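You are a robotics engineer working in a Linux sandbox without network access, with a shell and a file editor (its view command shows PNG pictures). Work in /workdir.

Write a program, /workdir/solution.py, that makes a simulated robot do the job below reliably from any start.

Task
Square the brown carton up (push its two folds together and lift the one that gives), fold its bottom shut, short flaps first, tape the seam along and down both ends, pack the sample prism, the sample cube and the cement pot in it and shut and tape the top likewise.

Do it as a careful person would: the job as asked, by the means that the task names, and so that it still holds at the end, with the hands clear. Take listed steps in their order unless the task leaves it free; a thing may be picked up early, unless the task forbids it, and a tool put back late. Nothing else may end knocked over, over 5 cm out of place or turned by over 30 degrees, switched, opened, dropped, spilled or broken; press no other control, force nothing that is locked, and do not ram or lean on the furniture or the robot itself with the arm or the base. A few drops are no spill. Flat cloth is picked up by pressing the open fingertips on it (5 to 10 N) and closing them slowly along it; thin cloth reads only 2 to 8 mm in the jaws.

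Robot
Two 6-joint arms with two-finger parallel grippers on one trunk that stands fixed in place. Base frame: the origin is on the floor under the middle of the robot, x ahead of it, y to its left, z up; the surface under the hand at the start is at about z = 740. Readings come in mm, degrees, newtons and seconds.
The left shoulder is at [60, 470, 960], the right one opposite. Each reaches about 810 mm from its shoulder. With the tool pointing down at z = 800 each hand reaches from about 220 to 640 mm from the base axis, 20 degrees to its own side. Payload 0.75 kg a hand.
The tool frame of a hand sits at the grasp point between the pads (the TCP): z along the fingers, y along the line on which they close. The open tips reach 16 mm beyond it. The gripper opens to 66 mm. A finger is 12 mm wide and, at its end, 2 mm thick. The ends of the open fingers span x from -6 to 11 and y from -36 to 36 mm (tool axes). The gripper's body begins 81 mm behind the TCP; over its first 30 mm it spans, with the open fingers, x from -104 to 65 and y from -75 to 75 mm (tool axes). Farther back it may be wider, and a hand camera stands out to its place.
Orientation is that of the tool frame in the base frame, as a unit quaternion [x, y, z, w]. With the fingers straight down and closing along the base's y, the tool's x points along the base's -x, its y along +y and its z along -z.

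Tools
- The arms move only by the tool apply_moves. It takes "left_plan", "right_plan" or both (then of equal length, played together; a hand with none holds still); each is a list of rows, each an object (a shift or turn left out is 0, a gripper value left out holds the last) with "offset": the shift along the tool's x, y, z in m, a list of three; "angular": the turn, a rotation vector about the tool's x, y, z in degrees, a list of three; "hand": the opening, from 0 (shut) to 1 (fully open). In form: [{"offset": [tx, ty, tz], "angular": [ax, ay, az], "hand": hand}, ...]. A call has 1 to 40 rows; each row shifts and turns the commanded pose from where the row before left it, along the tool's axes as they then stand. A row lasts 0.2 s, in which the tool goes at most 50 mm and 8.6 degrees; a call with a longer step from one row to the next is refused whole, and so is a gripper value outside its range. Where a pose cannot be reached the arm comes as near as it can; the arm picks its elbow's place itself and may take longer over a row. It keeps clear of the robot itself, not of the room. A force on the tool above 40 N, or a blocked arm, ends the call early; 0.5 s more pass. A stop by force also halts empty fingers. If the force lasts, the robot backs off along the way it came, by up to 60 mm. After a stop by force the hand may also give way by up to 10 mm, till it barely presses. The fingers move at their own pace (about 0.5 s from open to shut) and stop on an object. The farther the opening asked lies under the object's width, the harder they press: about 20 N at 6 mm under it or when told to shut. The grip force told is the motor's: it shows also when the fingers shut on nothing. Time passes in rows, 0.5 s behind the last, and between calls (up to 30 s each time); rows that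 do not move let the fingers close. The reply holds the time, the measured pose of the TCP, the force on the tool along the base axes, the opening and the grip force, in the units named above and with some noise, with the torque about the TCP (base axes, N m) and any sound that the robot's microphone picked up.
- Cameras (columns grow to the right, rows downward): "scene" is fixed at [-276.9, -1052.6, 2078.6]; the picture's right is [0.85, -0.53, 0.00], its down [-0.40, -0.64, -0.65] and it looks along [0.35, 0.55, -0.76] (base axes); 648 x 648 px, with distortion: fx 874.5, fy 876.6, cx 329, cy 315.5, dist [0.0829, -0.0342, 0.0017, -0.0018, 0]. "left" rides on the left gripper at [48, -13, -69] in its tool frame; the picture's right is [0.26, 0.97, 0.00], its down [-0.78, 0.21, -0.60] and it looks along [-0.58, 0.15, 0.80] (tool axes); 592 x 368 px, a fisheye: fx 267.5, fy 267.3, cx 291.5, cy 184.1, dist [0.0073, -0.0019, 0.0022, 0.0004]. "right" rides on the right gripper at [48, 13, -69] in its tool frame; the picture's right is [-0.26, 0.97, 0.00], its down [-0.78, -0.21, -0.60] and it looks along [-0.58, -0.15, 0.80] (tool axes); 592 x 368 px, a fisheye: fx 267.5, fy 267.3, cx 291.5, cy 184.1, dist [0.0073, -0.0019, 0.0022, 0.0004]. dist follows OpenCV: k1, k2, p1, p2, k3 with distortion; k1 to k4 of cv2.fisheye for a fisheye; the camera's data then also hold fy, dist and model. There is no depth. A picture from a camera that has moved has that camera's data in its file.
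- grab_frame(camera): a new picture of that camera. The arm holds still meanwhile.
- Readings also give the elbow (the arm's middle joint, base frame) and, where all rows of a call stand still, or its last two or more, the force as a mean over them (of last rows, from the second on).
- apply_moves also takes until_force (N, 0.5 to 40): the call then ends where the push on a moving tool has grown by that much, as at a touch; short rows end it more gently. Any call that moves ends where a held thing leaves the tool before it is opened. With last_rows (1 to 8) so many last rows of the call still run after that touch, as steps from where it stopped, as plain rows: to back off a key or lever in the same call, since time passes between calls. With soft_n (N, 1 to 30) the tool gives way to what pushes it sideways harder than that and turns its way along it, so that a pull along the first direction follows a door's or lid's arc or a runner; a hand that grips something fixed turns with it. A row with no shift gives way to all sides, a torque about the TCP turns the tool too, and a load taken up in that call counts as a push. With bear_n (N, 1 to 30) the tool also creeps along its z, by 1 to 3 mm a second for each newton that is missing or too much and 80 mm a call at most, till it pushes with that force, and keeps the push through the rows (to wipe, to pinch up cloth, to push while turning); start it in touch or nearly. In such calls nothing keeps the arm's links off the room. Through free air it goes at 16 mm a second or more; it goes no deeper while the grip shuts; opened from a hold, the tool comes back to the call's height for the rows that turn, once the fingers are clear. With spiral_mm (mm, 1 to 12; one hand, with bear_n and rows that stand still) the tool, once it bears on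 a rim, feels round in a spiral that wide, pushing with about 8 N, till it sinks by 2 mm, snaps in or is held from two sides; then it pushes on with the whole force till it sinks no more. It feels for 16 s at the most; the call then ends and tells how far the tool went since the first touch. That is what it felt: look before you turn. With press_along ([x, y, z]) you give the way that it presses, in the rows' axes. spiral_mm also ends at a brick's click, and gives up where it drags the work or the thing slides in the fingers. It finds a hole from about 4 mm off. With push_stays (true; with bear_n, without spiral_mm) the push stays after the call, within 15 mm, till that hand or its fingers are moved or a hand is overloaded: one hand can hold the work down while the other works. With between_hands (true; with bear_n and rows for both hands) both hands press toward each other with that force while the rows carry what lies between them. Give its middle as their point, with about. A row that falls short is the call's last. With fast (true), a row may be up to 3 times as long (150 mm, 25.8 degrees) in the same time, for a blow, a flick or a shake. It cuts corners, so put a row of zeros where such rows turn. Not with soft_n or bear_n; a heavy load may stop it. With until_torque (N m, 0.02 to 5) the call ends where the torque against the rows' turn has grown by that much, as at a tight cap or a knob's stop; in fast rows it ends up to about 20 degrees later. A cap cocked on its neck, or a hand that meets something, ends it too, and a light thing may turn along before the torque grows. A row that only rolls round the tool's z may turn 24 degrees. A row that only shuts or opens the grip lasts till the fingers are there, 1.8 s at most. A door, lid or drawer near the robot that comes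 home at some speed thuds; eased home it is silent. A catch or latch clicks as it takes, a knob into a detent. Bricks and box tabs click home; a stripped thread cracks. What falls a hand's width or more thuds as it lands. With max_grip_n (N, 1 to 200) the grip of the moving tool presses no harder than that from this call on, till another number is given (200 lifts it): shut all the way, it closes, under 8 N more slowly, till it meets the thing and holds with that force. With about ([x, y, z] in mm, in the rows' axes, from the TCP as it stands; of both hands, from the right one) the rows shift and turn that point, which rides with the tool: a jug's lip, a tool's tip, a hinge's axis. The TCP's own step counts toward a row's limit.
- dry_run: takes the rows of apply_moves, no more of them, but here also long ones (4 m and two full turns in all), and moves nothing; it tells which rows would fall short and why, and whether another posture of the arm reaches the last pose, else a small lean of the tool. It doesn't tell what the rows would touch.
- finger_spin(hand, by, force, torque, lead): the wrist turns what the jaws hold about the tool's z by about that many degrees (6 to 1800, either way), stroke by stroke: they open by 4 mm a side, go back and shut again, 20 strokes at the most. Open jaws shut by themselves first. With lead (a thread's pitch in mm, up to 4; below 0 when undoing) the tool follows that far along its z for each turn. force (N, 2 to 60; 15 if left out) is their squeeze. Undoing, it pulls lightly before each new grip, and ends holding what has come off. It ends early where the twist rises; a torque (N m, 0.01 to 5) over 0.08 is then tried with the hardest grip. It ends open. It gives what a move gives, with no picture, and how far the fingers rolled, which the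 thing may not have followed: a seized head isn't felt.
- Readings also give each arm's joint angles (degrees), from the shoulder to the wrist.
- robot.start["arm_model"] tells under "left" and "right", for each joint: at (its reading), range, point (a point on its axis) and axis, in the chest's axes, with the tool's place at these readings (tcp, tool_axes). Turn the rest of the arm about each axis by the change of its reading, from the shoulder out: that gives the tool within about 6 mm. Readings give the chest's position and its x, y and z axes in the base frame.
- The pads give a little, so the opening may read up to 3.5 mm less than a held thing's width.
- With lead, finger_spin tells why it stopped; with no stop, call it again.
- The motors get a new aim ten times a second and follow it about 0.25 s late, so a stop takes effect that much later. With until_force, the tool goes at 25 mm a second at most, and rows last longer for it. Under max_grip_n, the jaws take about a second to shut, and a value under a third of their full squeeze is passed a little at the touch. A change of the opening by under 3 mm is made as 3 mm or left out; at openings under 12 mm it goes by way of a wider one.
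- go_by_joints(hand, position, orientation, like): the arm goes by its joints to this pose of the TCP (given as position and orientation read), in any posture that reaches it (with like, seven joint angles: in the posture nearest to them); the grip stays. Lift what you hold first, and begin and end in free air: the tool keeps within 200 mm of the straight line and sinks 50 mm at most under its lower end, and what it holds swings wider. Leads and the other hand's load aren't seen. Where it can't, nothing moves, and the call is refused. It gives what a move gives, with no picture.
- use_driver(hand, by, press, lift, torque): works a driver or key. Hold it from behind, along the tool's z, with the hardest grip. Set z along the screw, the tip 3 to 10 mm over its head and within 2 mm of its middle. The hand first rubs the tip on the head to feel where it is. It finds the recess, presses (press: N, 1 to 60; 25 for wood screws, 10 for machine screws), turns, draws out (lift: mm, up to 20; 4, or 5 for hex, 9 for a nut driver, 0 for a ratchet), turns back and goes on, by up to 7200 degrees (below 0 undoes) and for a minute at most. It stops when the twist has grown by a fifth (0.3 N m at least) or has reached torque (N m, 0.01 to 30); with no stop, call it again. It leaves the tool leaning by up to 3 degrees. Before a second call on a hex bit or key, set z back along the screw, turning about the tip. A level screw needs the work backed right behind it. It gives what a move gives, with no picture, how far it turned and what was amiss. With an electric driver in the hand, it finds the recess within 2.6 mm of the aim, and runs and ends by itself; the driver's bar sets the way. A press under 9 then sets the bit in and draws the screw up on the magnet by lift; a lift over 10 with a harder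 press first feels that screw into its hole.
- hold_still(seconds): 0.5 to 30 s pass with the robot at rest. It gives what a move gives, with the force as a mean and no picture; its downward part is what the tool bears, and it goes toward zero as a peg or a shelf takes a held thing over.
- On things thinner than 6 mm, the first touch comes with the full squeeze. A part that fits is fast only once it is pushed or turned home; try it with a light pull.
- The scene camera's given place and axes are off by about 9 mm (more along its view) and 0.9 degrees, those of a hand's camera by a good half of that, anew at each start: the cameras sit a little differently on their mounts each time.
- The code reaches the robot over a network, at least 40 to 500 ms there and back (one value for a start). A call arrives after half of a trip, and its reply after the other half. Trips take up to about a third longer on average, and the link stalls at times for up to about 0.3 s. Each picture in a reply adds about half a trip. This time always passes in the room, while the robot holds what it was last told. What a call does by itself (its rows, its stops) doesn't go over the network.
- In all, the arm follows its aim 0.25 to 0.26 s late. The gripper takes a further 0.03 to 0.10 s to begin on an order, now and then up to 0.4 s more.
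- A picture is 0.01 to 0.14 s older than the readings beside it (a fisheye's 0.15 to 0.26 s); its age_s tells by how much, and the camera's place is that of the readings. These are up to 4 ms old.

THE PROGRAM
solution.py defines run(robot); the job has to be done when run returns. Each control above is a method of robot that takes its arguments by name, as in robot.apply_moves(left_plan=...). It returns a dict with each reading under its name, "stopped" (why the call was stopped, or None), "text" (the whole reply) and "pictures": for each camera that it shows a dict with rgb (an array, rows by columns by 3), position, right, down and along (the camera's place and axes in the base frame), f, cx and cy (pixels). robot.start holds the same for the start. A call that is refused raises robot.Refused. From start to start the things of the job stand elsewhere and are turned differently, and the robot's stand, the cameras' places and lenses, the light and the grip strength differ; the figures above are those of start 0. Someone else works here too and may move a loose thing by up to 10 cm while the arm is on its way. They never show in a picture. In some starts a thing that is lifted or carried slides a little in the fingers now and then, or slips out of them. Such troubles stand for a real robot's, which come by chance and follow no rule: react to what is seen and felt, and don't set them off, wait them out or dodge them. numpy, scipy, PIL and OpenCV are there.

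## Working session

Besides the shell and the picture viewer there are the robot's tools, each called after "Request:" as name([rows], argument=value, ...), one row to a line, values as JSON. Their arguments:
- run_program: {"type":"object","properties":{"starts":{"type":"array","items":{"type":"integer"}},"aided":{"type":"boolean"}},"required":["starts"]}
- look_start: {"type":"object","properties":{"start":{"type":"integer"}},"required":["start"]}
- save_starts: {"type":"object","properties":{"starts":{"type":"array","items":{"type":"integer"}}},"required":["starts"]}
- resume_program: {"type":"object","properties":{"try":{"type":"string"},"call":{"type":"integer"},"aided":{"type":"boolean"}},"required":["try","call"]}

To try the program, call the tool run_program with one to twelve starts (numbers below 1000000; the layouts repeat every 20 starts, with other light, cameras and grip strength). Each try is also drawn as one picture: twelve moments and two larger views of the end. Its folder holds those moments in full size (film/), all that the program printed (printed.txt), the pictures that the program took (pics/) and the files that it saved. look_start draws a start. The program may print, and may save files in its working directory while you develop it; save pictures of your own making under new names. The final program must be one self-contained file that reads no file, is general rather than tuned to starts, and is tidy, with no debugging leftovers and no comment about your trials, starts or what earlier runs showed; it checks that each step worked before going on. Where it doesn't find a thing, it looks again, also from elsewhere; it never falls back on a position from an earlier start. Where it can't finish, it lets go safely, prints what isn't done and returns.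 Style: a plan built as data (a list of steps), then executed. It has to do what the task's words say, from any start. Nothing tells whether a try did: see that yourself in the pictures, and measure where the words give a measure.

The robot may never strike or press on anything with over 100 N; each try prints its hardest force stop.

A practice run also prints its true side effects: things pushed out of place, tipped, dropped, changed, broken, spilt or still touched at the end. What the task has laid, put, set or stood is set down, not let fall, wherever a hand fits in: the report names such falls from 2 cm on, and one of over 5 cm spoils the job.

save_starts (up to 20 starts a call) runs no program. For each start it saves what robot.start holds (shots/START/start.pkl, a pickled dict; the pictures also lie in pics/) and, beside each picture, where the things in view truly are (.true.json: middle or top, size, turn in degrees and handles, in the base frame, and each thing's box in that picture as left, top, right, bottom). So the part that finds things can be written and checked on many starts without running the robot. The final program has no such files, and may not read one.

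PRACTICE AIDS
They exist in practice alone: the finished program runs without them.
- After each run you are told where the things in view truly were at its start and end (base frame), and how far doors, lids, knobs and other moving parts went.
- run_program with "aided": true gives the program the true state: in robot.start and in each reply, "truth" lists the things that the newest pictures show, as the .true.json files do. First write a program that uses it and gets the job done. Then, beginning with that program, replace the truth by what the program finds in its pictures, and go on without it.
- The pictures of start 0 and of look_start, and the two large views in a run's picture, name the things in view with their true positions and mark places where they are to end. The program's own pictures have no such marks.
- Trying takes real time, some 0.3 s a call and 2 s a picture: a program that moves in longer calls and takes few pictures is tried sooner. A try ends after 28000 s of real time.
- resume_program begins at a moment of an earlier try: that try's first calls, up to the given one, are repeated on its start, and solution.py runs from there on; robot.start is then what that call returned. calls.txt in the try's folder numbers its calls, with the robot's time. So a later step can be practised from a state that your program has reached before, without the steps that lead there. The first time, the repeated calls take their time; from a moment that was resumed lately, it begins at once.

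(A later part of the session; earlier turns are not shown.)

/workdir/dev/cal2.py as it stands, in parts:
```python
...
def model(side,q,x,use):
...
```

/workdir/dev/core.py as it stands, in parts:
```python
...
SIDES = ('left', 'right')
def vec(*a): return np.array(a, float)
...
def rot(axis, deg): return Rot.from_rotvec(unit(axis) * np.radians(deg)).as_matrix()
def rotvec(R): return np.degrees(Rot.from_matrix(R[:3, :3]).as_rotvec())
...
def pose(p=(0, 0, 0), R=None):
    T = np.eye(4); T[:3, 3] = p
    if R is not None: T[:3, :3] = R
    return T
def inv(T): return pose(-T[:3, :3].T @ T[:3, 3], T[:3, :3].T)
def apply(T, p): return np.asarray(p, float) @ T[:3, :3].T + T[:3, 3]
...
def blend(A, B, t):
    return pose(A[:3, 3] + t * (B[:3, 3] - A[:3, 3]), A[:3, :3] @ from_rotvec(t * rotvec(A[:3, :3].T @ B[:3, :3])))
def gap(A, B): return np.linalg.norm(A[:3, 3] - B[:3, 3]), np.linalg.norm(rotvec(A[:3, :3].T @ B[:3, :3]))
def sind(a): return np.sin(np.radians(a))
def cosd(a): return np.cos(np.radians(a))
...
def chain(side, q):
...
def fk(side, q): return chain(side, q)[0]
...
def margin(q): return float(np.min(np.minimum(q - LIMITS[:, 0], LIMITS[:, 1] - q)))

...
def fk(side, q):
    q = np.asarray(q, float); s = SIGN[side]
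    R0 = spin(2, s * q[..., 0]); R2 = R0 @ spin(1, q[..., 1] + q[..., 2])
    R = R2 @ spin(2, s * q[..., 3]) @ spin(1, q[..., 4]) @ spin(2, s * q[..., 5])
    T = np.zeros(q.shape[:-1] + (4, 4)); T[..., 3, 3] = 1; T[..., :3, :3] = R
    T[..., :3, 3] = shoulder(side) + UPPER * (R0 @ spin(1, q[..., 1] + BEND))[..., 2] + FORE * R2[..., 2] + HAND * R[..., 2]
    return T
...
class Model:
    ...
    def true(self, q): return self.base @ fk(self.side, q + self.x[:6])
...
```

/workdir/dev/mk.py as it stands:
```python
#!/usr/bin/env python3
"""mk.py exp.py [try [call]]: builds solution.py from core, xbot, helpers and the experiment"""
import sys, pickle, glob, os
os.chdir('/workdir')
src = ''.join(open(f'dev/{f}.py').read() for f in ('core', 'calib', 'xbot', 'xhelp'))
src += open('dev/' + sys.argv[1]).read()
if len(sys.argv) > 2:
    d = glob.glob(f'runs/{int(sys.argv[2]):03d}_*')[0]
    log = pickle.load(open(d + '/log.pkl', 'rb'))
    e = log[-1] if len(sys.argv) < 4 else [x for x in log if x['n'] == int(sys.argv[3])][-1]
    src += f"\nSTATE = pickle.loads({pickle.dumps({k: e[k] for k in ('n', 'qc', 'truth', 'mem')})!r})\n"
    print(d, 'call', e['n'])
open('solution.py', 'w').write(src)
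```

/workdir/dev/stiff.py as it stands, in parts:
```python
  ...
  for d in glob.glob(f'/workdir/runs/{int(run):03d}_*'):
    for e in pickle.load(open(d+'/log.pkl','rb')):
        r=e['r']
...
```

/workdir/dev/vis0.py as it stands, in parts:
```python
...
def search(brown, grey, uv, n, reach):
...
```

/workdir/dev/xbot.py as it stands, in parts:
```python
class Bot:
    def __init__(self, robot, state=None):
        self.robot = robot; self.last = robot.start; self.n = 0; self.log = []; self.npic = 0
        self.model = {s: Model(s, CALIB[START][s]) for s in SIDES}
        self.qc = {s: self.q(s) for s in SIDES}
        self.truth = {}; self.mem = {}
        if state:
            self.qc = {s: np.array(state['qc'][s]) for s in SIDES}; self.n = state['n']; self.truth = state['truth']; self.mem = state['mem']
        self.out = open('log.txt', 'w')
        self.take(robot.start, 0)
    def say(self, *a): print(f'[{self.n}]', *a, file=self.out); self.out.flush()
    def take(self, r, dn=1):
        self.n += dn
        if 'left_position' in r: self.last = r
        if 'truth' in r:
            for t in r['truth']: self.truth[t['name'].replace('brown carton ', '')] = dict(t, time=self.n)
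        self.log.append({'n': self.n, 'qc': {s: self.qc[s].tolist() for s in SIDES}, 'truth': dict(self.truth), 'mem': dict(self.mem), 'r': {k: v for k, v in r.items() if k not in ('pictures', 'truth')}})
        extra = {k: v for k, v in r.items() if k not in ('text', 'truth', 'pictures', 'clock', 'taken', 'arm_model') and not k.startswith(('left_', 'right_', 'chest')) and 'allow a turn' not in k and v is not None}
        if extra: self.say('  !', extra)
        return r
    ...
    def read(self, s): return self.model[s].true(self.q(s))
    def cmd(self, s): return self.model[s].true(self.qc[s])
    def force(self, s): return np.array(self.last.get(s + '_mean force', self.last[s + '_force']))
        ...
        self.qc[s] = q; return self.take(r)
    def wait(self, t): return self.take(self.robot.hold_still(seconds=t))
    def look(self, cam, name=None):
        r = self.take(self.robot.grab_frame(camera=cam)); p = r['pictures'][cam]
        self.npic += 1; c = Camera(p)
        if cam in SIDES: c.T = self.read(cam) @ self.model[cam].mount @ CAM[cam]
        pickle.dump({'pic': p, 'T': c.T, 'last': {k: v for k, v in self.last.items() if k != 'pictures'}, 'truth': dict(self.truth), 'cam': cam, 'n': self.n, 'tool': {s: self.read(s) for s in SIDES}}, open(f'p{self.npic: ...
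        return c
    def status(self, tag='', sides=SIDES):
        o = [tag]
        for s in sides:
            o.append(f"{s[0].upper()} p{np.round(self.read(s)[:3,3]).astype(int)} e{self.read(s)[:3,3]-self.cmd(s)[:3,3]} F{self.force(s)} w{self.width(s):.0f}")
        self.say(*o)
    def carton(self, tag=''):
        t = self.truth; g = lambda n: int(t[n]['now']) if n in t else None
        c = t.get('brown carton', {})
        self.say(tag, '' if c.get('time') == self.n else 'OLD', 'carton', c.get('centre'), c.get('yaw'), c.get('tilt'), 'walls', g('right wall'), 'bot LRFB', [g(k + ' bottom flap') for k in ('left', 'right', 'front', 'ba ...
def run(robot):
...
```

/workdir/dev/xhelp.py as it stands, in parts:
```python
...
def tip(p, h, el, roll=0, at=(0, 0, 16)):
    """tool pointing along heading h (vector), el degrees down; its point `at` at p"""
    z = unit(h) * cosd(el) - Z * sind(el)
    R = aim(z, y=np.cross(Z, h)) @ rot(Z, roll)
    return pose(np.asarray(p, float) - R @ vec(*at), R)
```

```bash
cd /workdir; cat >> dev/core.py <<'EOF'
STIFF = np.radians([60.0, 240.0, 200.0, 60.0, 125.0, 22.0])
def jacobian(side, q):
    T, pts, axes = chain(side, q)
    return np.array([np.r_[np.cross(a, T[:3, 3] - p) / 1000, a] for p, a in zip(pts, axes)]).T
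def weight_torque(side, q):
    T, pts, axes = chain(side, q)
    ms = [(0.75, (pts[2] + pts[3]) / 2, 2), (0.77, apply(T, (-10, 0, -112)), 5)]
    return np.array([sum(m * 9.81e-3 * np.dot(np.cross(c - pts[j], -Z), axes[j]) for m, c, k in ms if k >= j) for j in range(6)])
def lead(side, q, F=None):
    d = -weight_torque(side, q) * vec(0, 0, 0.16, 0.97, 0.44, 0) - vec(0, 0.55, 0, 0, 0, 0)
    if F is not None: d += jacobian(side, q)[:3].T @ F / STIFF
    return d
EOF
python3 - <<'EOF'
s=open('/workdir/dev/xbot.py').read()
a=s.index("    def cmd(self"); z=s.index("    def wait(self")
s=s[:a]+'''    def cmd(self, s): return self.model[s].true(self.qa[s])
    def force(self, s): return np.array(self.last.get(s + '_mean force', self.last[s + '_force']))
    def width(self, s): return self.last[s + '_width']
    def solve(self, s, T, near=None):
        q = self.model[s].joints(T, self.qa[s] if near is None else near)
        if q is None or margin(q) < 0.5: raise RuntimeError(f'{s} cannot reach {T[:3,3]} z {T[:3,2]} q {q}')
        return q
    def play(self, Q, hands=None, F=None, **opt):
        """Q: aimed joints per row; F: push per row"""
        n = max(len(p) for p in Q.values())
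        for i in range(0, n, 40):
            plans = {}; hist = {}
            for s, p in Q.items():
                rows = []; A = fk(s, self.qc[s]); hist[s] = [(self.qa[s], self.qc[s], self.push[s])]
                for j in range(i, min(n, i + 40)):
                    self.qa[s] = p[min(j, len(p) - 1)]
                    if F and s in F: self.push[s] = F[s][min(j, len(F[s]) - 1)]
                    self.qc[s] = self.qa[s] + lead(s, self.qa[s], self.push[s]); B = fk(s, self.qc[s]); D = inv(A) @ B; A = B
                    row = {'offset': (D[:3, 3] / 1000).tolist(), 'angular': rotvec(D).tolist()}
                    if hands and s in hands: row['hand'] = float(hands[s])
                    rows.append(row); hist[s].append((self.qa[s], self.qc[s], self.push[s]))
                plans[s + '_plan'] = rows
            r = self.robot.apply_moves(**plans, **opt)
            short = any('out of reach' in k for k in r)
            if r['stopped'] or short or any(k in opt for k in ('soft_n', 'bear_n')):
                self.last = r
                m = re.search(r'row (\\d+)', r['stopped'] or '')
                for s in Q:
                    if m and "row's line" in r['stopped']:
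                        k = int(m.group(1)); h0, h1 = hist[s][k - 1], hist[s][k]
                        a, c = fk(s, h0[1])[:3, 3], fk(s, h1[1])[:3, 3]; d = c - a
                        t = np.dot(np.array(r[s + '_position']) - a, d) / (d @ d) if d @ d > 1e-4 else 1
                        t = min(t, 1)
                        self.qa[s], self.qc[s], self.push[s] = [x + t * (y - x) for x, y in zip(h0, h1)]
                    else:
                        self.qc[s] = self.q(s); self.qa[s] = self.qc[s] - lead(s, self.qc[s]); self.push[s] = np.zeros(3)
            self.take(r)
            if r['stopped'] or short: return r
        return r
    def move(self, left=None, right=None, speed=30, turn=6, hands=None, rest=0, **opt):
        """waypoints: pose or (pose, push)"""
        tg = {s: (T if isinstance(T, list) else [T]) for s, T in (('left', left), ('right', right)) if T is not None}
        tg = {s: [(w[0], np.array(w[1], float)) if isinstance(w, tuple) else (w, np.zeros(3)) for w in v] for s, v in tg.items()}
        m = max(len(v) for v in tg.values()); Q = {s: [self.qa[s]] for s in tg}; F = {s: [] for s in tg}; cur = {s: (self.cmd(s), self.push[s]) for s in tg}
        for k in range(m):
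            nx = {s: v[min(k, len(v) - 1)] for s, v in tg.items()}
            n = max(1, *[int(np.ceil(max((gap(cur[s][0], nx[s][0])[0] + np.linalg.norm(cur[s][1] - nx[s][1])) / speed, gap(cur[s][0], nx[s][0])[1] / turn) - 1e-6)) for s in tg])
            for s in tg:
                for i in range(n):
                    t = (i + 1) / n
                    q = self.solve(s, blend(cur[s][0], nx[s][0], t), Q[s][-1])
                    if np.abs(q - Q[s][-1]).max() > 30: raise RuntimeError(f'{s} jump {Q[s][-1]} {q}')
                    Q[s].append(q); F[s].append(cur[s][1] + t * (nx[s][1] - cur[s][1]))
            cur = nx
        return self.play({s: v[1:] + [v[-1]] * rest for s, v in Q.items()}, hands, F, **opt)
    def glide(self, left=None, right=None, speed=40, turn=7.5, **opt):
        tg = {s: np.array(q, float) for s, q in (('left', left), ('right', right)) if q is not None}
        tg = {s: q if q.ndim == 1 else self.solve(s, q, vec(*self.qa[s][:3], 0, 60, 0)) for s, q in tg.items()}
        n = 1
        while True:
            Q = {s: np.linspace(self.qa[s], tg[s], n + 1) for s in tg}
            g = np.array([gap(a, c) for s in tg for a, c in zip(fk(s, Q[s]), fk(s, Q[s])[1:])])
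            if g[:, 0].max() <= speed and g[:, 1].max() <= turn and max(np.abs(tg[s] - self.qa[s]).max() for s in tg) / n <= 10: break
            n += 1
        return self.play({s: list(p[1:]) + [p[-1]] for s, p in Q.items()}, F={s: [np.zeros(3)] for s in tg}, **opt)
    def grip(self, s, opening, **opt): return self.play({s: [self.qa[s]] * 3}, {s: opening}, **opt)
    def joints(self, s, q):
        q = np.array(q, float)
        if q.ndim == 2: q = self.solve(s, q)
        self.qa[s] = q; self.qc[s] = q + lead(s, q); self.push[s] = np.zeros(3); T = fk(s, self.qc[s])
        return self.take(self.robot.go_by_joints(hand=s, position=T[:3, 3].tolist(), orientation=Rot.from_matrix(T[:3, :3]).as_quat().tolist(), like=np.insert(self.qc[s], 2, 0).tolist()))
'''+s[z:]
s=s.replace("self.qc = {s: self.q(s) for s in SIDES}","self.qa = {s: self.q(s) for s in SIDES}; self.qc = {s: self.q(s) + lead(s, self.q(s)) for s in SIDES}; self.push = {s: np.zeros(3) for s in SIDES}")
s=s.replace("self.qc = {s: np.array(state['qc'][s]) for s in SIDES};","self.qc, self.qa, self.push = state['qc'], state['qa'], state['push'];")
s=s.replace("'qc': {s: self.qc[s].tolist() for s in SIDES},","'qc': dict(self.qc), 'qa': dict(self.qa), 'push': dict(self.push),")
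s=s.replace("if extra: self.say('  !', extra)","extra = {k: str(v)[:110] for k, v in extra.items() if not k.startswith('stopped in')}\n        if extra: self.say('  !', extra)")
s="import re\n"+s
open('/workdir/dev/xbot.py','w').write(s)
s=open('/workdir/dev/mk.py').read()
s=s.replace("('n', 'qc', 'truth', 'mem')","('n', 'qc', 'qa', 'push', 'truth', 'mem')")
open('/workdir/dev/mk.py','w').write(s)
EOF
cat > dev/x3.py <<'EOF'
START = 14
def main(b):
    g = b.truth['brown carton']; C = pose((*g['centre'][:2], 740), rot(Z, g['yaw'])); u = C[:3, 0]
    P = lambda a, z, v=0: apply(C, (a, v, z))
    for s in SIDES: b.joints(s, b.q(s) + vec(0, -5, 0, 0, 0, 0))
    b.look('scene')
    L = lambda a, z: tip(P(a, z), u, 60, at=(11, 0, 16)); R = lambda a, z, el=65: tip(P(a, z), -u, el, at=(11, 0, 16))
    b.glide(left=L(-150, 120), right=R(320, 120))
    b.move(left=L(-150, 12), right=R(320, 12), rest=2); b.status('above')
    b.move(left=L(-150, 0), right=R(320, 0), rest=2); b.status('down')
    b.move(left=(L(-132, 0), 3*u), right=(R(302, 0), -3*u), rest=2, speed=8); b.status('in'); b.carton()
    b.move(left=(L(-132, -2), 12*u), right=(R(302, 0), -12*u), rest=2, speed=8); b.status('in'); b.carton()
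    for th in (5, 8, 12, 20, 30, 45, 60, 75, 90):
        k = min(1, th / 75)
        r = 170 - 22 * k
        f = 12 * max(0, 1 - th / 30)
        b.move(left=(L(-132, -2), f*u), right=(R(120 + r * cosd(th) + 12, 3.5 + r * sind(th) - 9 * (1 - k), 65 - 25 * k), -f * u + 2*Z), speed=8, rest=2); b.status(f'th{th}'); b.carton()
        if th in (20, 60, 90): b.look('scene')
EOF
dev/mk.py x3.py
```

```text
(no output)
```

Request:
run_program(starts=[14], aided=true)

```text
start 14: the program ran to its end; ended at 29 s after 20 calls; force stops 0; side effects: sp carton left is still touched; sp carton right is still touched; picture: runs/008_start14/film.png
truly, at the start (base frame, mm): brown carton middle [400.0, -165.0, 742.0], turned -90.0 degrees; sample prism middle [536.0, 168.0, 760.0], turned -50.0 degrees; brown carton inside top [350.0, -165.0, 828.0], turned -90.0 degrees; sample cube middle [318.0, 72.0, 765.0], turned -53.0 degrees; cement pot middle [417.0, 162.0, 763.0], turned 175.0 degrees; brown carton back wall middle [400.0, -335.0, 752.0], turned to 178.0 degrees (shut 90.0, open 0.0); brown carton right wall middle [400.0, -370.0, 745.0], turned to 2.0 degrees (shut 90.0, open 0.0); brown carton back top flap middle [499.0, -335.0, 752.0], turned to 0.0 degrees (shut 90.0, open 0.0); brown carton back bottom flap middle [301.0, -335.0, 752.0], turned to 0.0 degrees (shut 90.0, open 0.0); brown carton right top flap middle [495.0, -370.0, 745.0], turned to -0.0 degrees (shut 90.0, open 0.0); brown carton right bottom flap middle [305.0, -370.0, 745.0], turned to -0.0 degrees (shut 90.0, open 0.0); brown carton left wall middle [400.0, -130.0, 749.0], turned to 2.0 degrees (shut 90.0, open 0.0); brown carton front top flap middle [499.0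, -165.0, 742.0], turned to 0.0 degrees (shut 90.0, open 0.0); brown carton front bottom flap middle [301.0, -165.0, 742.0], turned to 0.0 degrees (shut 90.0, open 0.0); brown carton left top flap middle [495.0, -130.0, 749.0], turned to 0.0 degrees (shut 90.0, open 0.0); brown carton left bottom flap middle [305.0, -130.0, 749.0], turned to 0.0 degrees (shut 90.0, open 0.0)
truly, at the end (base frame, mm): brown carton middle [434.0, -124.0, 788.0], turned -92.0 degrees; sample prism middle [536.0, 168.0, 760.0], turned -50.0 degrees; brown carton inside top [385.0, -89.0, 868.0], turned -92.0 degrees; sample cube middle [318.0, 72.0, 765.0], turned -53.0 degrees; cement pot middle [417.0, 162.0, 763.0], turned 175.0 degrees; brown carton left wall middle [435.0, -89.0, 781.0], turned to 2.0 degrees (shut 90.0, open 0.0); brown carton right wall middle [428.0, -312.0, 870.0], turned to 2.0 degrees (shut 90.0, open 0.0); brown carton left bottom flap middle [340.0, -86.0, 781.0], turned to 0.0 degrees (shut 90.0, open 0.0); brown carton left top flap middle [530.0, -92.0, 781.0], turned to 0.0 degrees (shut 90.0, open 0.0); brown carton back wall middle [429.0, -277.0, 862.0], turned to 178.0 degrees (shut 90.0, open 0.0); brown carton right bottom flap middle [333.0, -309.0, 870.0], turned to -0.0 degrees (shut 90.0, open 0.0); brown carton right top flap middle [523.0, -315.0, 870.0], turned to -0.0 degrees (shut 90.0, open 0.0); brown carton front bottom flap middle [335.0, -121.0, 788.0], turned to 0.0 degrees (shut 90.0, open 0.0); brown carton front top flap middle [533.0, -127.0, 788.0], turned to 0.0 degrees (shut 90.0, open 0.0); brown carton back bottom flap middle [330.0, -273.0, 862.0], turned to 0.0 degrees (shut 90.0, open 0.0); brown carton back top flap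 middle [528.0, -280.0, 862.0], turned to 0.0 degrees (shut 90.0, open 0.0)
truly, parts that move: brown carton back wall turns from 90 (shut) to 0 (open) degrees: 178 at the start, 178 to 178 on the way, 178 at the end; brown carton right wall turns from 90 (shut) to 0 (open) degrees: 2 at the start, 2 to 2 on the way, 2 at the end; brown carton back top flap turns from 90 (shut) to 0 (open) degrees: 0 at the start, 0 to 0 on the way, 0 at the end; brown carton back bottom flap turns from 90 (shut) to 0 (open) degrees: 0 at the start, 0 to 0 on the way, 0 at the end; brown carton right top flap turns from 90 (shut) to 0 (open) degrees: -0 at the start, -0 to -0 on the way, -0 at the end; brown carton right bottom flap turns from 90 (shut) to 0 (open) degrees: -0 at the start, -0 to -0 on the way, -0 at the end; brown carton left wall turns from 90 (shut) to 0 (open) degrees: 2 at the start, 2 to 2.1 on the way, 2 at the end; brown carton front top flap turns from 90 (shut) to 0 (open) degrees: 0 at the start, 0 to 0 on the way, 0 at the end
```

```bash
cd /workdir; dev/show.py 8 x0.75 2-4; cat runs/008*/log.txt
```

```text
[5] above L p[400 -18 772] e[-0.  -1.2  0.5] F[ 0.4 -0.7  1.4] w66 R p[ 403 -482  773] e[ 2.6 -0.4  1.4] F[ 0.2 -0.1  1.3] w66
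[6] down L p[400 -18 762] e[ 0.4 -1.   2.7] F[ 0.1 -0.3  1.6] w66 R p[ 402 -482  761] e[ 2.1 -0.4  2. ] F[-0.   0.3  1.6] w66
[7] in L p[395 -40 763] e[-5.3 -5.1  3.2] F[-4.5  6.   2.8] w66 R p[ 403 -462  760] e[2.6 2.1 0.9] F[ 1.6 -3.8  2. ] w66
[7]   carton [400.0, -163.0, 742.0] -90.0 0 walls 2 bot LRFB [0, 0, 0, 0] top [0, 0, 0, 0]
[8] in L p[395 -42 763] e[-5.  -7.3  5.5] F[-1.7 12.4  4. ] w66 R p[ 403 -462  760] e[3.  1.5 0.9] F[  1.6 -12.1   5.1] w66
[8]   carton [400.0, -163.0, 742.0] -90.0 0 walls 2 bot LRFB [0, 0, 0, 0] top [0, 0, 0, 0]
[9] th5 L p[395 -41 763] e[-4.9 -6.8  5.9] F[-2.5 13.3  5.6] w66 R p[ 401 -461  766] e[ 0.8  1.1 -2.9] F[  2.5 -12.3  -3.4] w66
[9]   carton [400.0, -162.0, 744.0] -90.0 1 walls 2 bot LRFB [0, 0, 0, 0] top [0, 0, 0, 0]
[10] th8 L p[395 -42 764] e[-4.7 -7.2  6.5] F[-1.5 10.8  5.7] w66 R p[ 401 -461  774] e[ 0.8 -0.  -4.3] F[  2.6 -11.8  -3.4] w66
[10]   carton [400.0, -162.0, 746.0] -90.0 2 walls 2 bot LRFB [0, 0, 0, 0] top [0, 0, 0, 0]
[11] th12 L p[395 -41 763] e[-4.6 -6.5  6.1] F[-3.4 12.3  7.5] w66 R p[ 400 -460  786] e[ 0.4 -2.2 -4.1] F[  1.7 -10.4  -2.6] w66
[11]   carton [400.0, -162.0, 750.0] -90.0 4 walls 2 bot LRFB [0, 0, 0, 0] top [0, 0, 0, 0]
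[12] th20 L p[396 -40 763] e[-3.9 -5.6  5.9] F[-3.7  8.8  9.1] w66 R p[ 400 -458  809] e[-0.1 -7.7 -3.9] F[ 1.  -9.5 -2.6] w66
[12]   carton [400.0, -161.0, 756.0] -91.0 7 walls 2 bot LRFB [0, 0, 0, 0] top [0, 0, 0, 0]
[14] th30 L p[400 -38 764] e[-0.5 -3.4  6.9] F[-3.1  5.6 11.6] w66 R p[ 401 -451  834] e[  0.8 -14.5  -3.7] F[ 0.8 -8.5 -1.7] w66
[14]   carton [403.0, -158.0, 765.0] -91.0 11 walls 2 bot LRFB [0, 0, 0, 0] top [0, 0, 0, 0]
[15] th45 L p[403 -34 764] e[3.2 0.3 6.4] F[-4.9 10.5 14.7] w66 R p[ 405 -441  868] e[  5.3 -31.1  -1.9] F[  1.3 -16.5   1.4] w66
[15]   carton [407.0, -152.0, 774.0] -91.0 16 walls 2 bot LRFB [0, 0, 0, 0] top [0, 0, 0, 0]
[16] th60 L p[414 -25 764] e[13.6  9.6  6.2] F[-4.9 15.1 16.8] w66 R p[ 412 -426  893] e[ 12.1 -49.    0.3] F[  0.1 -25.7   6.6] w66
[16]   carton [416.0, -141.0, 782.0] -91.0 20 walls 2 bot LRFB [0, 0, 0, 0] top [0, 0, 0, 0]
[18]   ! {'stopped': 'stopped in row 3 (right hand): the arm was blocked (hand on something outside); the commanded pose is now the ', 'stops so far': '1'}
[18] th75 L p[420 -21 765] e[ 3.3 -4.   8.9] F[-0.1  1.8  2.8] w66 R p[ 413 -421  897] e[3.2 0.  5.4] F[-2.4  0.2 -0.2] w66
[18]   carton [422.0, -137.0, 782.0] -92.0 20 walls 2 bot LRFB [0, 0, 0, 0] top [0, 0, 0, 0]
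[19]   ! {'stopped': 'stopped in row 13 (right hand): the arm was blocked (hand on something outside); the commanded pose is now the', 'stops so far': '2'}
[19] th90 L p[432  -9 765] e[ 3.4 -3.9  8.9] F[-0.5  1.8  3.3] w66 R p[ 423 -401  910] e[3.2 0.2 5.8] F[-1.8 -1.2 -0.1] w66
[19]   carton [434.0, -124.0, 788.0] -92.0 23 walls 2 bot LRFB [0, 0, 0, 0] top [0, 0, 0, 0]
```

View /workdir/tmp/s.png

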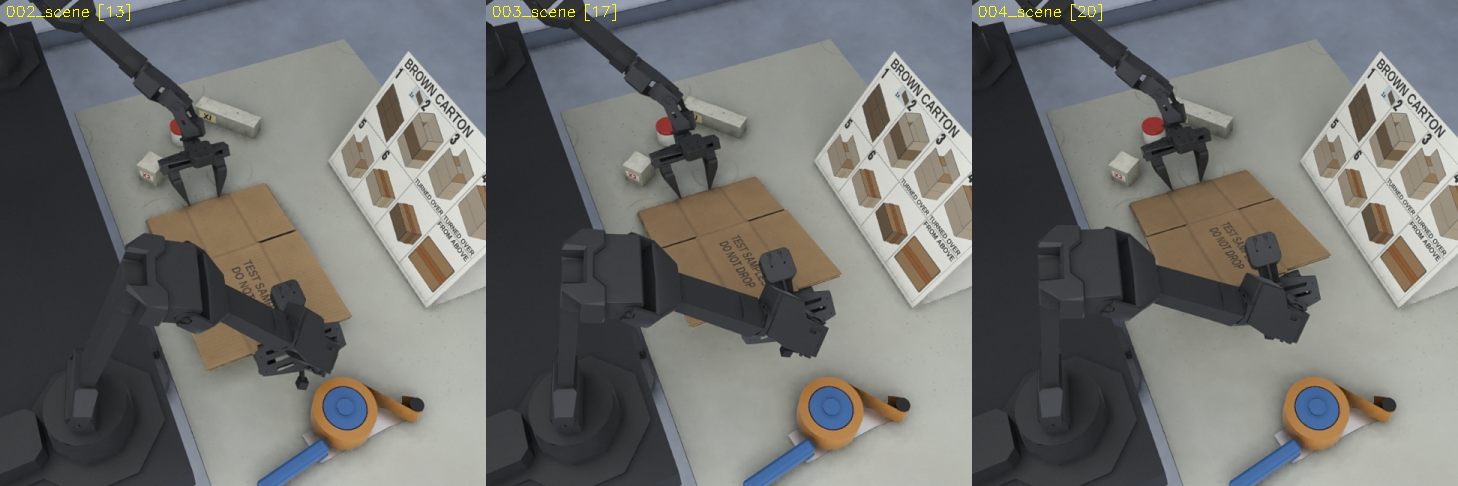

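```bash
cd /workdir; cat > dev/x5.py <<'EOF'
START = 14
def main(b):
    g = b.truth['brown carton']; C = pose((*g['centre'][:2], 740), rot(Z, g['yaw'])); u = C[:3, 0]
    P = lambda a, z, v=0: apply(C, (a, v, z))
    for s in SIDES: b.joints(s, b.q(s) + vec(0, -5, 0, 0, 0, 0))
    b.look('scene')
    L = lambda a, z: tip(P(a, z), u, 55, roll=90, at=(2.5, 0, 16)); R = lambda a, z, el=68: tip(P(a, z), -u, el, roll=-90, at=(2.5, 0, 16))
    b.glide(left=L(-150, 120), right=R(320, 120), hands={'left': 0, 'right': 0})
    b.move(left=L(-150, 15), right=R(320, 20), rest=2); b.status('above')
    b.move(left=L(-140, 0), right=R(310, 8), rest=2); b.status('down')
    b.look('left'); b.look('right'); b.look('scene')
    for h in (8, 6, 10):
        b.move(left=(L(-135, -1), 0*u), right=(R(300, h), 0*u), rest=2, speed=8)
        for f in (4, 15, 30):
            b.move(left=(L(-122, -1), f*u), right=(R(292, h), -f*u), rest=2, speed=8); b.status(f'h{h} f{f}'); b.carton(); b.say(b.truth['right wall']['now'])
        b.look('right')
        b.move(right=(R(292, h + 7), -30*u), rest=2, speed=3); b.status('lift'); b.carton(); b.say(b.truth['right wall']['now'])
        if b.truth['right wall']['now'] > 3: break
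        b.move(right=(R(292, h), -10*u), left=(L(-122, -1), 10*u), speed=5)
EOF
dev/mk.py x5.py
```

```text
(no output)
```

Request:
run_program(starts=[14], aided=true)

```text
start 14: the program ran to its end; ended at 43 s after 30 calls; force stops 0; side effects: sp carton back is still touched; picture: runs/009_start14/film.png
truly, at the start (base frame, mm): brown carton middle [400.0, -165.0, 742.0], turned -90.0 degrees; sample prism middle [536.0, 168.0, 760.0], turned -50.0 degrees; brown carton inside top [350.0, -165.0, 828.0], turned -90.0 degrees; sample cube middle [318.0, 72.0, 765.0], turned -53.0 degrees; cement pot middle [417.0, 162.0, 763.0], turned 175.0 degrees; brown carton back wall middle [400.0, -335.0, 752.0], turned to 178.0 degrees (shut 90.0, open 0.0); brown carton right wall middle [400.0, -370.0, 745.0], turned to 2.0 degrees (shut 90.0, open 0.0); brown carton back top flap middle [499.0, -335.0, 752.0], turned to 0.0 degrees (shut 90.0, open 0.0); brown carton back bottom flap middle [301.0, -335.0, 752.0], turned to 0.0 degrees (shut 90.0, open 0.0); brown carton right top flap middle [495.0, -370.0, 745.0], turned to -0.0 degrees (shut 90.0, open 0.0); brown carton right bottom flap middle [305.0, -370.0, 745.0], turned to -0.0 degrees (shut 90.0, open 0.0); brown carton left wall middle [400.0, -130.0, 749.0], turned to 2.0 degrees (shut 90.0, open 0.0); brown carton front top flap middle [499.0, -165.0, 742.0], turned to 0.0 degrees (shut 90.0, open 0.0); brown carton front bottom flap middle [301.0, -165.0, 742.0], turned to 0.0 degrees (shut 90.0, open 0.0); brown carton left top flap middle [495.0, -130.0, 749.0], turned to 0.0 degrees (shut 90.0, open 0.0); brown carton left bottom flap middle [305.0, -130.0, 749.0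], turned to 0.0 degrees (shut 90.0, open 0.0)
truly, at the end (base frame, mm): brown carton middle [359.0, -208.0, 743.0], turned -74.0 degrees; sample prism middle [536.0, 168.0, 760.0], turned -50.0 degrees; brown carton inside top [312.0, -222.0, 829.0], turned -74.0 degrees; sample cube middle [318.0, 72.0, 765.0], turned -53.0 degrees; cement pot middle [417.0, 162.0, 763.0], turned 175.0 degrees; brown carton right wall middle [415.0, -405.0, 744.0], turned to 2.0 degrees (shut 90.0, open 0.0); brown carton back wall middle [406.0, -371.0, 751.0], turned to 178.0 degrees (shut 90.0, open 0.0); brown carton right bottom flap middle [324.0, -431.0, 744.0], turned to 0.4 degrees (shut 90.0, open 0.0); brown carton back bottom flap middle [310.0, -398.0, 751.0], turned to -0.1 degrees (shut 90.0, open 0.0); brown carton left top flap middle [441.0, -148.0, 750.0], turned to -0.2 degrees (shut 90.0, open 0.0); brown carton left wall middle [350.0, -174.0, 750.0], turned to 2.0 degrees (shut 90.0, open 0.0); brown carton right top flap middle [506.0, -379.0, 744.0], turned to 0.4 degrees (shut 90.0, open 0.0); brown carton back top flap middle [501.0, -344.0, 751.0], turned to -0.1 degrees (shut 90.0, open 0.0); brown carton front top flap middle [454.0, -181.0, 743.0], turned to 0.6 degrees (shut 90.0, open 0.0); blue tape gun middle [414.0, -606.0, 769.0], turned 10.0 degrees; brown carton left bottom flap middle [258.0, -200.0, 750.0], turned to 0.0 degrees (shut 90.0, open 0.0)
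truly, parts that move: brown carton back wall turns from 90 (shut) to 0 (open) degrees: 178 at the start, 178 to 178 on the way, 178 at the end; brown carton right wall turns from 90 (shut) to 0 (open) degrees: 2 at the start, 2 to 2 on the way, 2 at the end; brown carton back top flap turns from 90 (shut) to 0 (open) degrees: 0 at the start, -0.1 to 0 on the way, -0.1 at the end; brown carton back bottom flap turns from 90 (shut) to 0 (open) degrees: 0 at the start, -0.1 to 0 on the way, -0.1 at the end; brown carton right top flap turns from 90 (shut) to 0 (open) degrees: -0 at the start, -0 to 0.4 on the way, 0.4 at the end; brown carton right bottom flap turns from 90 (shut) to 0 (open) degrees: -0 at the start, -0 to 0.5 on the way, 0.4 at the end; brown carton left wall turns from 90 (shut) to 0 (open) degrees: 2 at the start, 2 to 2 on the way, 2 at the end; brown carton front top flap turns from 90 (shut) to 0 (open) degrees: 0 at the start, 0 to 0.6 on the way, 0.6 at the end
```

```bash
cd /workdir; dev/show.py 9 2 3 5; cat runs/009*/log.txt | cut -c1-170
```

```text
[5] above L p[396  -6 769] e[-1.8 -0.7  0.6] F[-1.5  1.4  1.7] w0 R p[ 400 -491  777] e[2.  0.3 1.7] F[ 0.3 -0.1  1.3] w0
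[6] down L p[396 -14 754] e[-1.   1.4  0.9] F[-2.9  3.5  2.6] w0 R p[ 400 -482  765] e[ 2.9 -0.5  1.7] F[1.2 0.1 1.5] w0
[11] h8 f4 L p[395 -35 753] e[-2.4 -1.3  1.2] F[-3.9  9.2  2.7] w0 R p[ 397 -462  761] e[-0.1  1.4 -1.5] F[ 2.4 -4.4  0.1] w0
[11]   carton [401.0, -164.0, 742.0] -90.0 0 walls 2 bot LRFB [0, 0, 0, 0] top [0, 0, 0, 0]
[11] 2.0
[12] h8 f15 L p[395 -36 753] e[-2.2 -1.8  1.2] F[-2.6 18.   1.5] w0 R p[ 398 -461  761] e[ 0.1  1.5 -1.5] F[  1.6 -15.5  -0.1] w0
[12]   carton [401.0, -164.0, 742.0] -90.0 0 walls 2 bot LRFB [0, 0, 0, 0] top [0, 0, 0, 0]
[12] 2.0
[13]   ! {'stopped': 'stopped in row 4 (right hand): the arm was blocked; the commanded pose is now the measured one', 'stops so far': '1'}
[13] h8 f30 L p[395 -36 755] e[ 3.1 -4.   8.7] F[-4.7 37.2  2.2] w0 R p[ 398 -462  761] e[ 3.8 -0.4  4. ] F[  2.9 -32.7  -0.3] w0
[13]   carton [401.0, -165.0, 742.0] -90.0 0 walls 2 bot LRFB [0, 0, 0, 0] top [0, 0, 0, 0]
[13] 2.0
[15]   ! {'stops so far': '1'}
[15] lift L p[427 -12 754] e[35.  20.5  7.7] F[-1.  15.4  6.5] w0 R p[ 397 -436  770] e[-0.  26.9  0.6] F[  1.7 -18.9  -2.8] w0
[15]   carton [413.0, -139.0, 745.0] -93.0 1 walls 2 bot LRFB [0, 0, 0, 0] top [0, 0, 0, 0]
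[15] 2.0
[16]   ! {'stops so far': '1'}
[17]   ! {'stops so far': '1'}
[18]   ! {'stops so far': '1'}
[18] h6 f4 L p[391 -47 767] e[ -6.2 -13.3  15.3] F[-3.7  4.1  1. ] w0 R p[ 402 -456  766] e[4.8 6.7 4.7] F[ 0.6 -0.5  1. ] w0
[18]   carton [383.0, -175.0, 750.0] -90.0 3 walls 2 bot LRFB [0, 0, 0, 0] top [0, 0, 0, 0]
[18] 2.0
[19]   ! {'stops so far': '1'}
[19] h6 f15 L p[383 -57 771] e[-14.7 -22.9  19. ] F[-3.5 12.5  0.5] w0 R p[ 403 -443  766] e[ 5.7 20.1  5.6] F[ 1.6 -5.7  6.6] w0
[19]   carton [373.0, -185.0, 753.0] -91.0 3 walls 2 bot LRFB [0, 0, 0, 0] top [0, 0, 0, 0]
[19] 2.0
[20]   ! {'stops so far': '1'}
[20] h6 f30 L p[348 -84 777] e[-49.2 -50.1  25.1] F[-1.6 15.5 -1.2] w0 R p[ 403 -420  771] e[ 5.3 43.1 10. ] F[  1.2 -12.6  12. ] w0
[20]   carton [344.0, -214.0, 757.0] -87.0 4 walls 2 bot LRFB [0, 0, 0, 0] top [0, 0, 0, 0]
[20] 2.0
[22]   ! {'stops so far': '1'}
[22] lift L p[325 -97 779] e[-72.  -62.9  27. ] F[-2.5  7.5 -1.8] w0 R p[ 397 -407  773] e[-0.6 55.6  4.9] F[ 2.9 -5.2  3. ] w0
[22]   carton [330.0, -227.0, 759.0] -83.0 5 walls 2 bot LRFB [0, 0, 0, 0] top [0, 0, 0, 0]
[22] 2.0
[23]   ! {'stops so far': '1'}
[24]   ! {'stops so far': '1'}
[25]   ! {'stops so far': '1'}
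[25] h10 f4 L p[391 -47 767] e[ -6.1 -13.   15.1] F[-3.5  4.2  0.9] w0 R p[ 402 -455  767] e[4.6 8.1 2.4] F[ 1.8 -0.2 -0.3] w0
[25]   carton [397.0, -176.0, 750.0] -83.0 3 walls 2 bot LRFB [0, 0, 0, 0] top [0, 0, 0, 0]
[25] 2.0
[26]   ! {'stops so far': '1'}
[26] h10 f15 L p[360 -69 769] e[-37.4 -35.5  17. ] F[-1.4  2.2 -0. ] w0 R p[ 401 -432  769] e[ 3.4 31.   3.7] F[ 1.6 -0.3 -1.1] w0
[26]   carton [376.0, -199.0, 752.0] -78.0 3 walls 2 bot LRFB [0, 0, 0, 0] top [0, 0, 0, 0]
[26] 2.0
[27]   ! {'stops so far': '1'}
[27] h10 f30 L p[ 321 -102  781] e[-76.2 -67.8  29.1] F[-0.8  2.6 -0.9] w0 R p[ 394 -399  770] e[-3.  64.   4.8] F[ 1.6 -1.6  1. ] w0
[27]   carton [358.0, -205.0, 742.0] -74.0 0 walls 2 bot LRFB [0, 0, 0, 0] top [0, 0, 0, 0]
[27] 2.0
[29]   ! {'stops so far': '1'}
[29] lift L p[ 321 -102  782] e[-76.1 -68.6  30. ] F[-0.2  0.3 -0.8] w0 R p[ 392 -398  772] e[-5.9 64.8  0.2] F[ 2.4  0.2 -3.2] w0
[29]   carton [358.0, -204.0, 742.0] -74.0 0 walls 2 bot LRFB [0, 0, 0, 0] top [0, 0, 0, 0]
[29] 2.0
[30]   ! {'stops so far': '1'}
```

View /workdir/tmp/s.png

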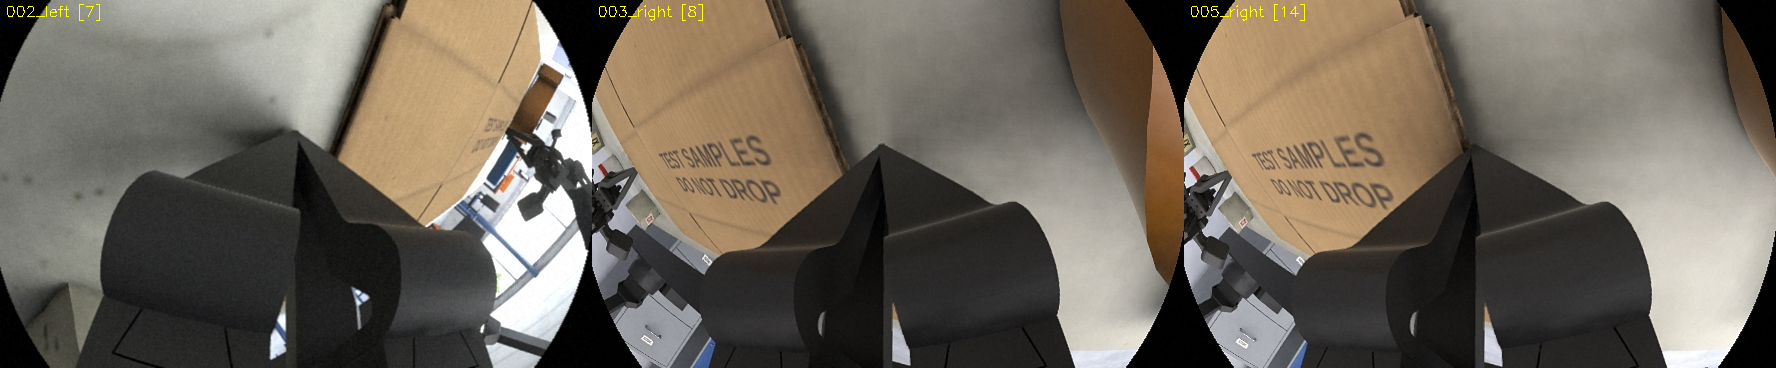

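```bash
cd /workdir; cat > dev/geo.py <<'EOF'
import glob
exec(open('/workdir/dev/core.py').read())
np.set_printoptions(precision=2, suppress=True, linewidth=200)
fr=[]; seen=set()
def add(T):
    d={}
    for n,t in T.items():
        if not any(k in n for k in ('flap','wall','carton','inside')): continue
        if 'flap' in n and abs(t['now'])>0.15: continue
        for k in ('centre','pivot','top'):
            if k in t and not (k=='pivot' and 'flap' not in n and False): d[n.replace('brown carton ','')+' '+k]=np.array(t[k])
    key=str(d.get('brown carton centre'))
    if 'brown carton centre' in d and len(d)>12 and key not in seen: seen.add(key); fr.append((d,T['brown carton']))
for r in (8,9):
    for e in pickle.load(open(glob.glob(f'/workdir/runs/{r:03d}_*')[0]+'/log.pkl','rb')): add({n:t for n,t in e['truth'].items() if t['time']==e['n']})
nt=len(fr)
for s in range(20): add({t['name']:t for t in json.load(open(f'/workdir/shots/{s}/pics/000_scene.true.json'))['things']})
loc={}
for d,c in fr[nt:]:
    C=pose(c['centre'],rot(Z,c['yaw']))
    for k,p in d.items(): loc.setdefault(k,[]).append(apply(inv(C),p))
M={k:np.mean(v,0) for k,v in loc.items()}
for it in range(10):
    loc={}
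    for i,(d,c) in enumerate(fr):
        ks=[k for k in d if k in M]; A=np.array([M[k] for k in ks]); B=np.array([d[k] for k in ks])
        R=Rot.align_vectors(B-B.mean(0),A-A.mean(0))[0].as_matrix(); T=pose(B.mean(0)-R@A.mean(0),R)
        for k in d:
            p=apply(inv(T),d[k]); loc.setdefault(k,[]).append((p,i<nt and c['tilt']>0))
    M={k:np.r_[np.mean([p[:2] for p,_ in v],0),np.mean([p[2] for p,t in v if t] or [v[0][0][2]])] for k,v in loc.items()}
o=M['brown carton centre']
for k in sorted(M): print(k,M[k]-o,sum(t for _,t in loc[k]))
EOF
python3 dev/geo.py
```

```text
back bottom flap centre [169.65 -99.14  10.  ] 16
back bottom flap pivot [169.84 -55.94   9.79] 16
back top flap centre [170.01  98.57   9.95] 20
back top flap pivot [169.95  55.37   9.77] 20
back wall centre [169.78  -0.26   9.83] 20
back wall pivot [289.86  -0.46   7.84] 20
brown carton centre [0. 0. 0.] 20
front bottom flap centre [ -0.14 -98.92  -0.2 ] 11
front bottom flap pivot [ -0.14 -55.69  -0.12] 11
front top flap centre [ 0.13 98.86  0.21] 12
front top flap pivot [ 0.04 55.67  0.08] 12
inside top [ -0.11 -49.67  86.86] 20
left bottom flap centre [-35.25 -94.94   6.87] 20
left bottom flap pivot [-35.22 -51.75   6.89] 20
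left top flap centre [-35.01  94.92   6.87] 12
left top flap pivot [-35.1   51.79   6.9 ] 12
left wall centre [-35.18  -0.     6.82] 20
left wall pivot [49.85 -0.03  8.07] 20
right bottom flap centre [204.88 -95.2    3.06] 12
right bottom flap pivot [204.8  -52.06   3.07] 12
right top flap centre [205.22  94.61   3.04] 12
right top flap pivot [204.99  51.5    3.08] 12
right wall centre [205.17  -0.29   3.01] 14
right wall pivot [119.97  -0.18   1.78] 14
```

```bash
cd /workdir; python3 - <<'EOF'
s=open('/workdir/dev/xbot.py').read()
s=s.replace("""                for s in Q:
                    if m and "row's line" in r['stopped']:
                        k = int(m.group(1)); h0, h1 = hist[s][k - 1], hist[s][k]
""","""                for s in Q:
                    if m and f'({s} hand)' not in r['stopped'] and 'bear_n' not in opt:
                        self.qa[s], self.qc[s], self.push[s] = hist[s][int(m.group(1))]
                    elif m and "row's line" in r['stopped']:
                        k = int(m.group(1)); h0, h1 = hist[s][k - 1], hist[s][k]
""")
s=s.replace("and 'allow a turn' not in k and","and 'allow a turn' not in k and k != 'stops so far' and")
s=s.replace("'walls', g('right wall')","'walls', t['right wall']['now']")
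open('/workdir/dev/xbot.py','w').write(s)
EOF
cat > dev/x6.py <<'EOF'
START = 14
def main(b):
    g = b.truth['brown carton']; C = pose((*g['centre'][:2], 740), rot(Z, g['yaw'])); u = C[:3, 0]
    P = lambda a, z, v=0: apply(C, (a, v, z))
    for s in SIDES: b.joints(s, b.q(s) + vec(0, -5, 0, 0, 0, 0))
    b.look('scene')
    L = lambda a, z: tip(P(a, z), u, 55, roll=90, at=(2.5, 0, 16)); R = lambda a, z, el=68: tip(P(a, z), -u, el, roll=-90, at=(2.5, 0, 16))
    b.glide(left=L(-150, 120), right=R(320, 120), hands={'left': 0, 'right': 0})
    b.move(left=L(-150, 15), right=R(320, 20), rest=2); b.status('above')
    b.move(left=L(-140, 0), right=R(310, 9), rest=2); b.status('down')
    h = 9.5
    for f in (4, 15, 24):
        b.move(left=(L(-122, -1), f*u), right=(R(292, h), -f*u), rest=2, speed=8); b.status(f'h{h} f{f}'); b.carton()
    for d in (4, 8, 12, 18):
        b.move(right=(R(292, h + d), -24*u), rest=2, speed=3); b.status('lift'); b.carton()
    b.look('right'); b.look('left')
    b.move(left=b.cmd('left'), right=b.cmd('right'), speed=8, rest=2) if 0 else None
    for i in range(3):
        rows = [{'offset': (b.read('right')[:3, :3].T @ Z * 0.001).tolist()}] * 10
        r = b.take(b.robot.apply_moves(left_plan=[{}] * 10, right_plan=rows, bear_n=30, between_hands=True)); b.status('between'); b.carton()
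EOF
dev/mk.py x6.py
```

```text
(no output)
```

Request:
run_program(starts=[14], aided=true)

```text
start 14: the program ran to its end; ended at 30 s after 18 calls; force stops 0; side effects: sp carton is still touched; sp carton right is still touched; sp carton back is still touched; sp carton left is still touched; picture: runs/010_start14/film.png
truly, at the start (base frame, mm): brown carton middle [400.0, -165.0, 742.0], turned -90.0 degrees; sample prism middle [536.0, 168.0, 760.0], turned -50.0 degrees; brown carton inside top [350.0, -165.0, 828.0], turned -90.0 degrees; sample cube middle [318.0, 72.0, 765.0], turned -53.0 degrees; cement pot middle [417.0, 162.0, 763.0], turned 175.0 degrees; brown carton back wall middle [400.0, -335.0, 752.0], turned to 178.0 degrees (shut 90.0, open 0.0); brown carton right wall middle [400.0, -370.0, 745.0], turned to 2.0 degrees (shut 90.0, open 0.0); brown carton back top flap middle [499.0, -335.0, 752.0], turned to 0.0 degrees (shut 90.0, open 0.0); brown carton back bottom flap middle [301.0, -335.0, 752.0], turned to 0.0 degrees (shut 90.0, open 0.0); brown carton right top flap middle [495.0, -370.0, 745.0], turned to -0.0 degrees (shut 90.0, open 0.0); brown carton right bottom flap middle [305.0, -370.0, 745.0], turned to -0.0 degrees (shut 90.0, open 0.0); brown carton left wall middle [400.0, -130.0, 749.0], turned to 2.0 degrees (shut 90.0, open 0.0); brown carton front top flap middle [499.0, -165.0, 742.0], turned to 0.0 degrees (shut 90.0, open 0.0); brown carton front bottom flap middle [301.0, -165.0, 742.0], turned to 0.0 degrees (shut 90.0, open 0.0); brown carton left top flap middle [495.0, -130.0, 749.0], turned to 0.0 degrees (shut 90.0, open 0.0); brown carton left bottom flap middle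 [305.0, -130.0, 749.0], turned to 0.0 degrees (shut 90.0, open 0.0)
truly, at the end (base frame, mm): brown carton middle [481.0, -139.0, 747.0], turned -104.0 degrees; sample prism middle [536.0, 168.0, 760.0], turned -50.0 degrees; brown carton inside top [434.0, -124.0, 833.0], turned -104.0 degrees; sample cube middle [318.0, 72.0, 765.0], turned -53.0 degrees; cement pot middle [417.0, 162.0, 763.0], turned 175.0 degrees; brown carton left wall middle [489.0, -104.0, 755.0], turned to 3.9 degrees (shut 90.0, open 0.0); brown carton right wall middle [432.0, -338.0, 761.0], turned to 3.9 degrees (shut 90.0, open 0.0); brown carton back wall middle [441.0, -303.0, 769.0], turned to 176.1 degrees (shut 90.0, open 0.0); brown carton left bottom flap middle [397.0, -82.0, 755.0], turned to 0.0 degrees (shut 90.0, open 0.0); brown carton right top flap middle [525.0, -360.0, 761.0], turned to -0.0 degrees (shut 90.0, open 0.0); brown carton right bottom flap middle [340.0, -315.0, 761.0], turned to -0.0 degrees (shut 90.0, open 0.0); brown carton left top flap middle [582.0, -127.0, 755.0], turned to 0.0 degrees (shut 90.0, open 0.0); brown carton front bottom flap middle [385.0, -116.0, 747.0], turned to 0.0 degrees (shut 90.0, open 0.0); brown carton back top flap middle [537.0, -327.0, 769.0], turned to 0.0 degrees (shut 90.0, open 0.0); brown carton back bottom flap middle [345.0, -280.0, 769.0], turned to 0.0 degrees (shut 90.0, open 0.0); brown carton front top flap middle [577.0, -163.0, 747.0], turned to 0.3 degrees (shut 90.0, open 0.0)
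truly, parts that move: brown carton back wall turns from 90 (shut) to 0 (open) degrees: 178 at the start, 170.7 to 178 on the way, 176.1 at the end; brown carton right wall turns from 90 (shut) to 0 (open) degrees: 2 at the start, 2 to 9.3 on the way, 3.9 at the end; brown carton back top flap turns from 90 (shut) to 0 (open) degrees: 0 at the start, 0 to 0 on the way, 0 at the end; brown carton back bottom flap turns from 90 (shut) to 0 (open) degrees: 0 at the start, 0 to 0 on the way, 0 at the end; brown carton right top flap turns from 90 (shut) to 0 (open) degrees: -0 at the start, -0 to -0 on the way, -0 at the end; brown carton right bottom flap turns from 90 (shut) to 0 (open) degrees: -0 at the start, -0 to -0 on the way, -0 at the end; brown carton left wall turns from 90 (shut) to 0 (open) degrees: 2 at the start, 2 to 9.3 on the way, 3.9 at the end; brown carton front top flap turns from 90 (shut) to 0 (open) degrees: 0 at the start, 0 to 0.3 on the way, 0.3 at the end
```

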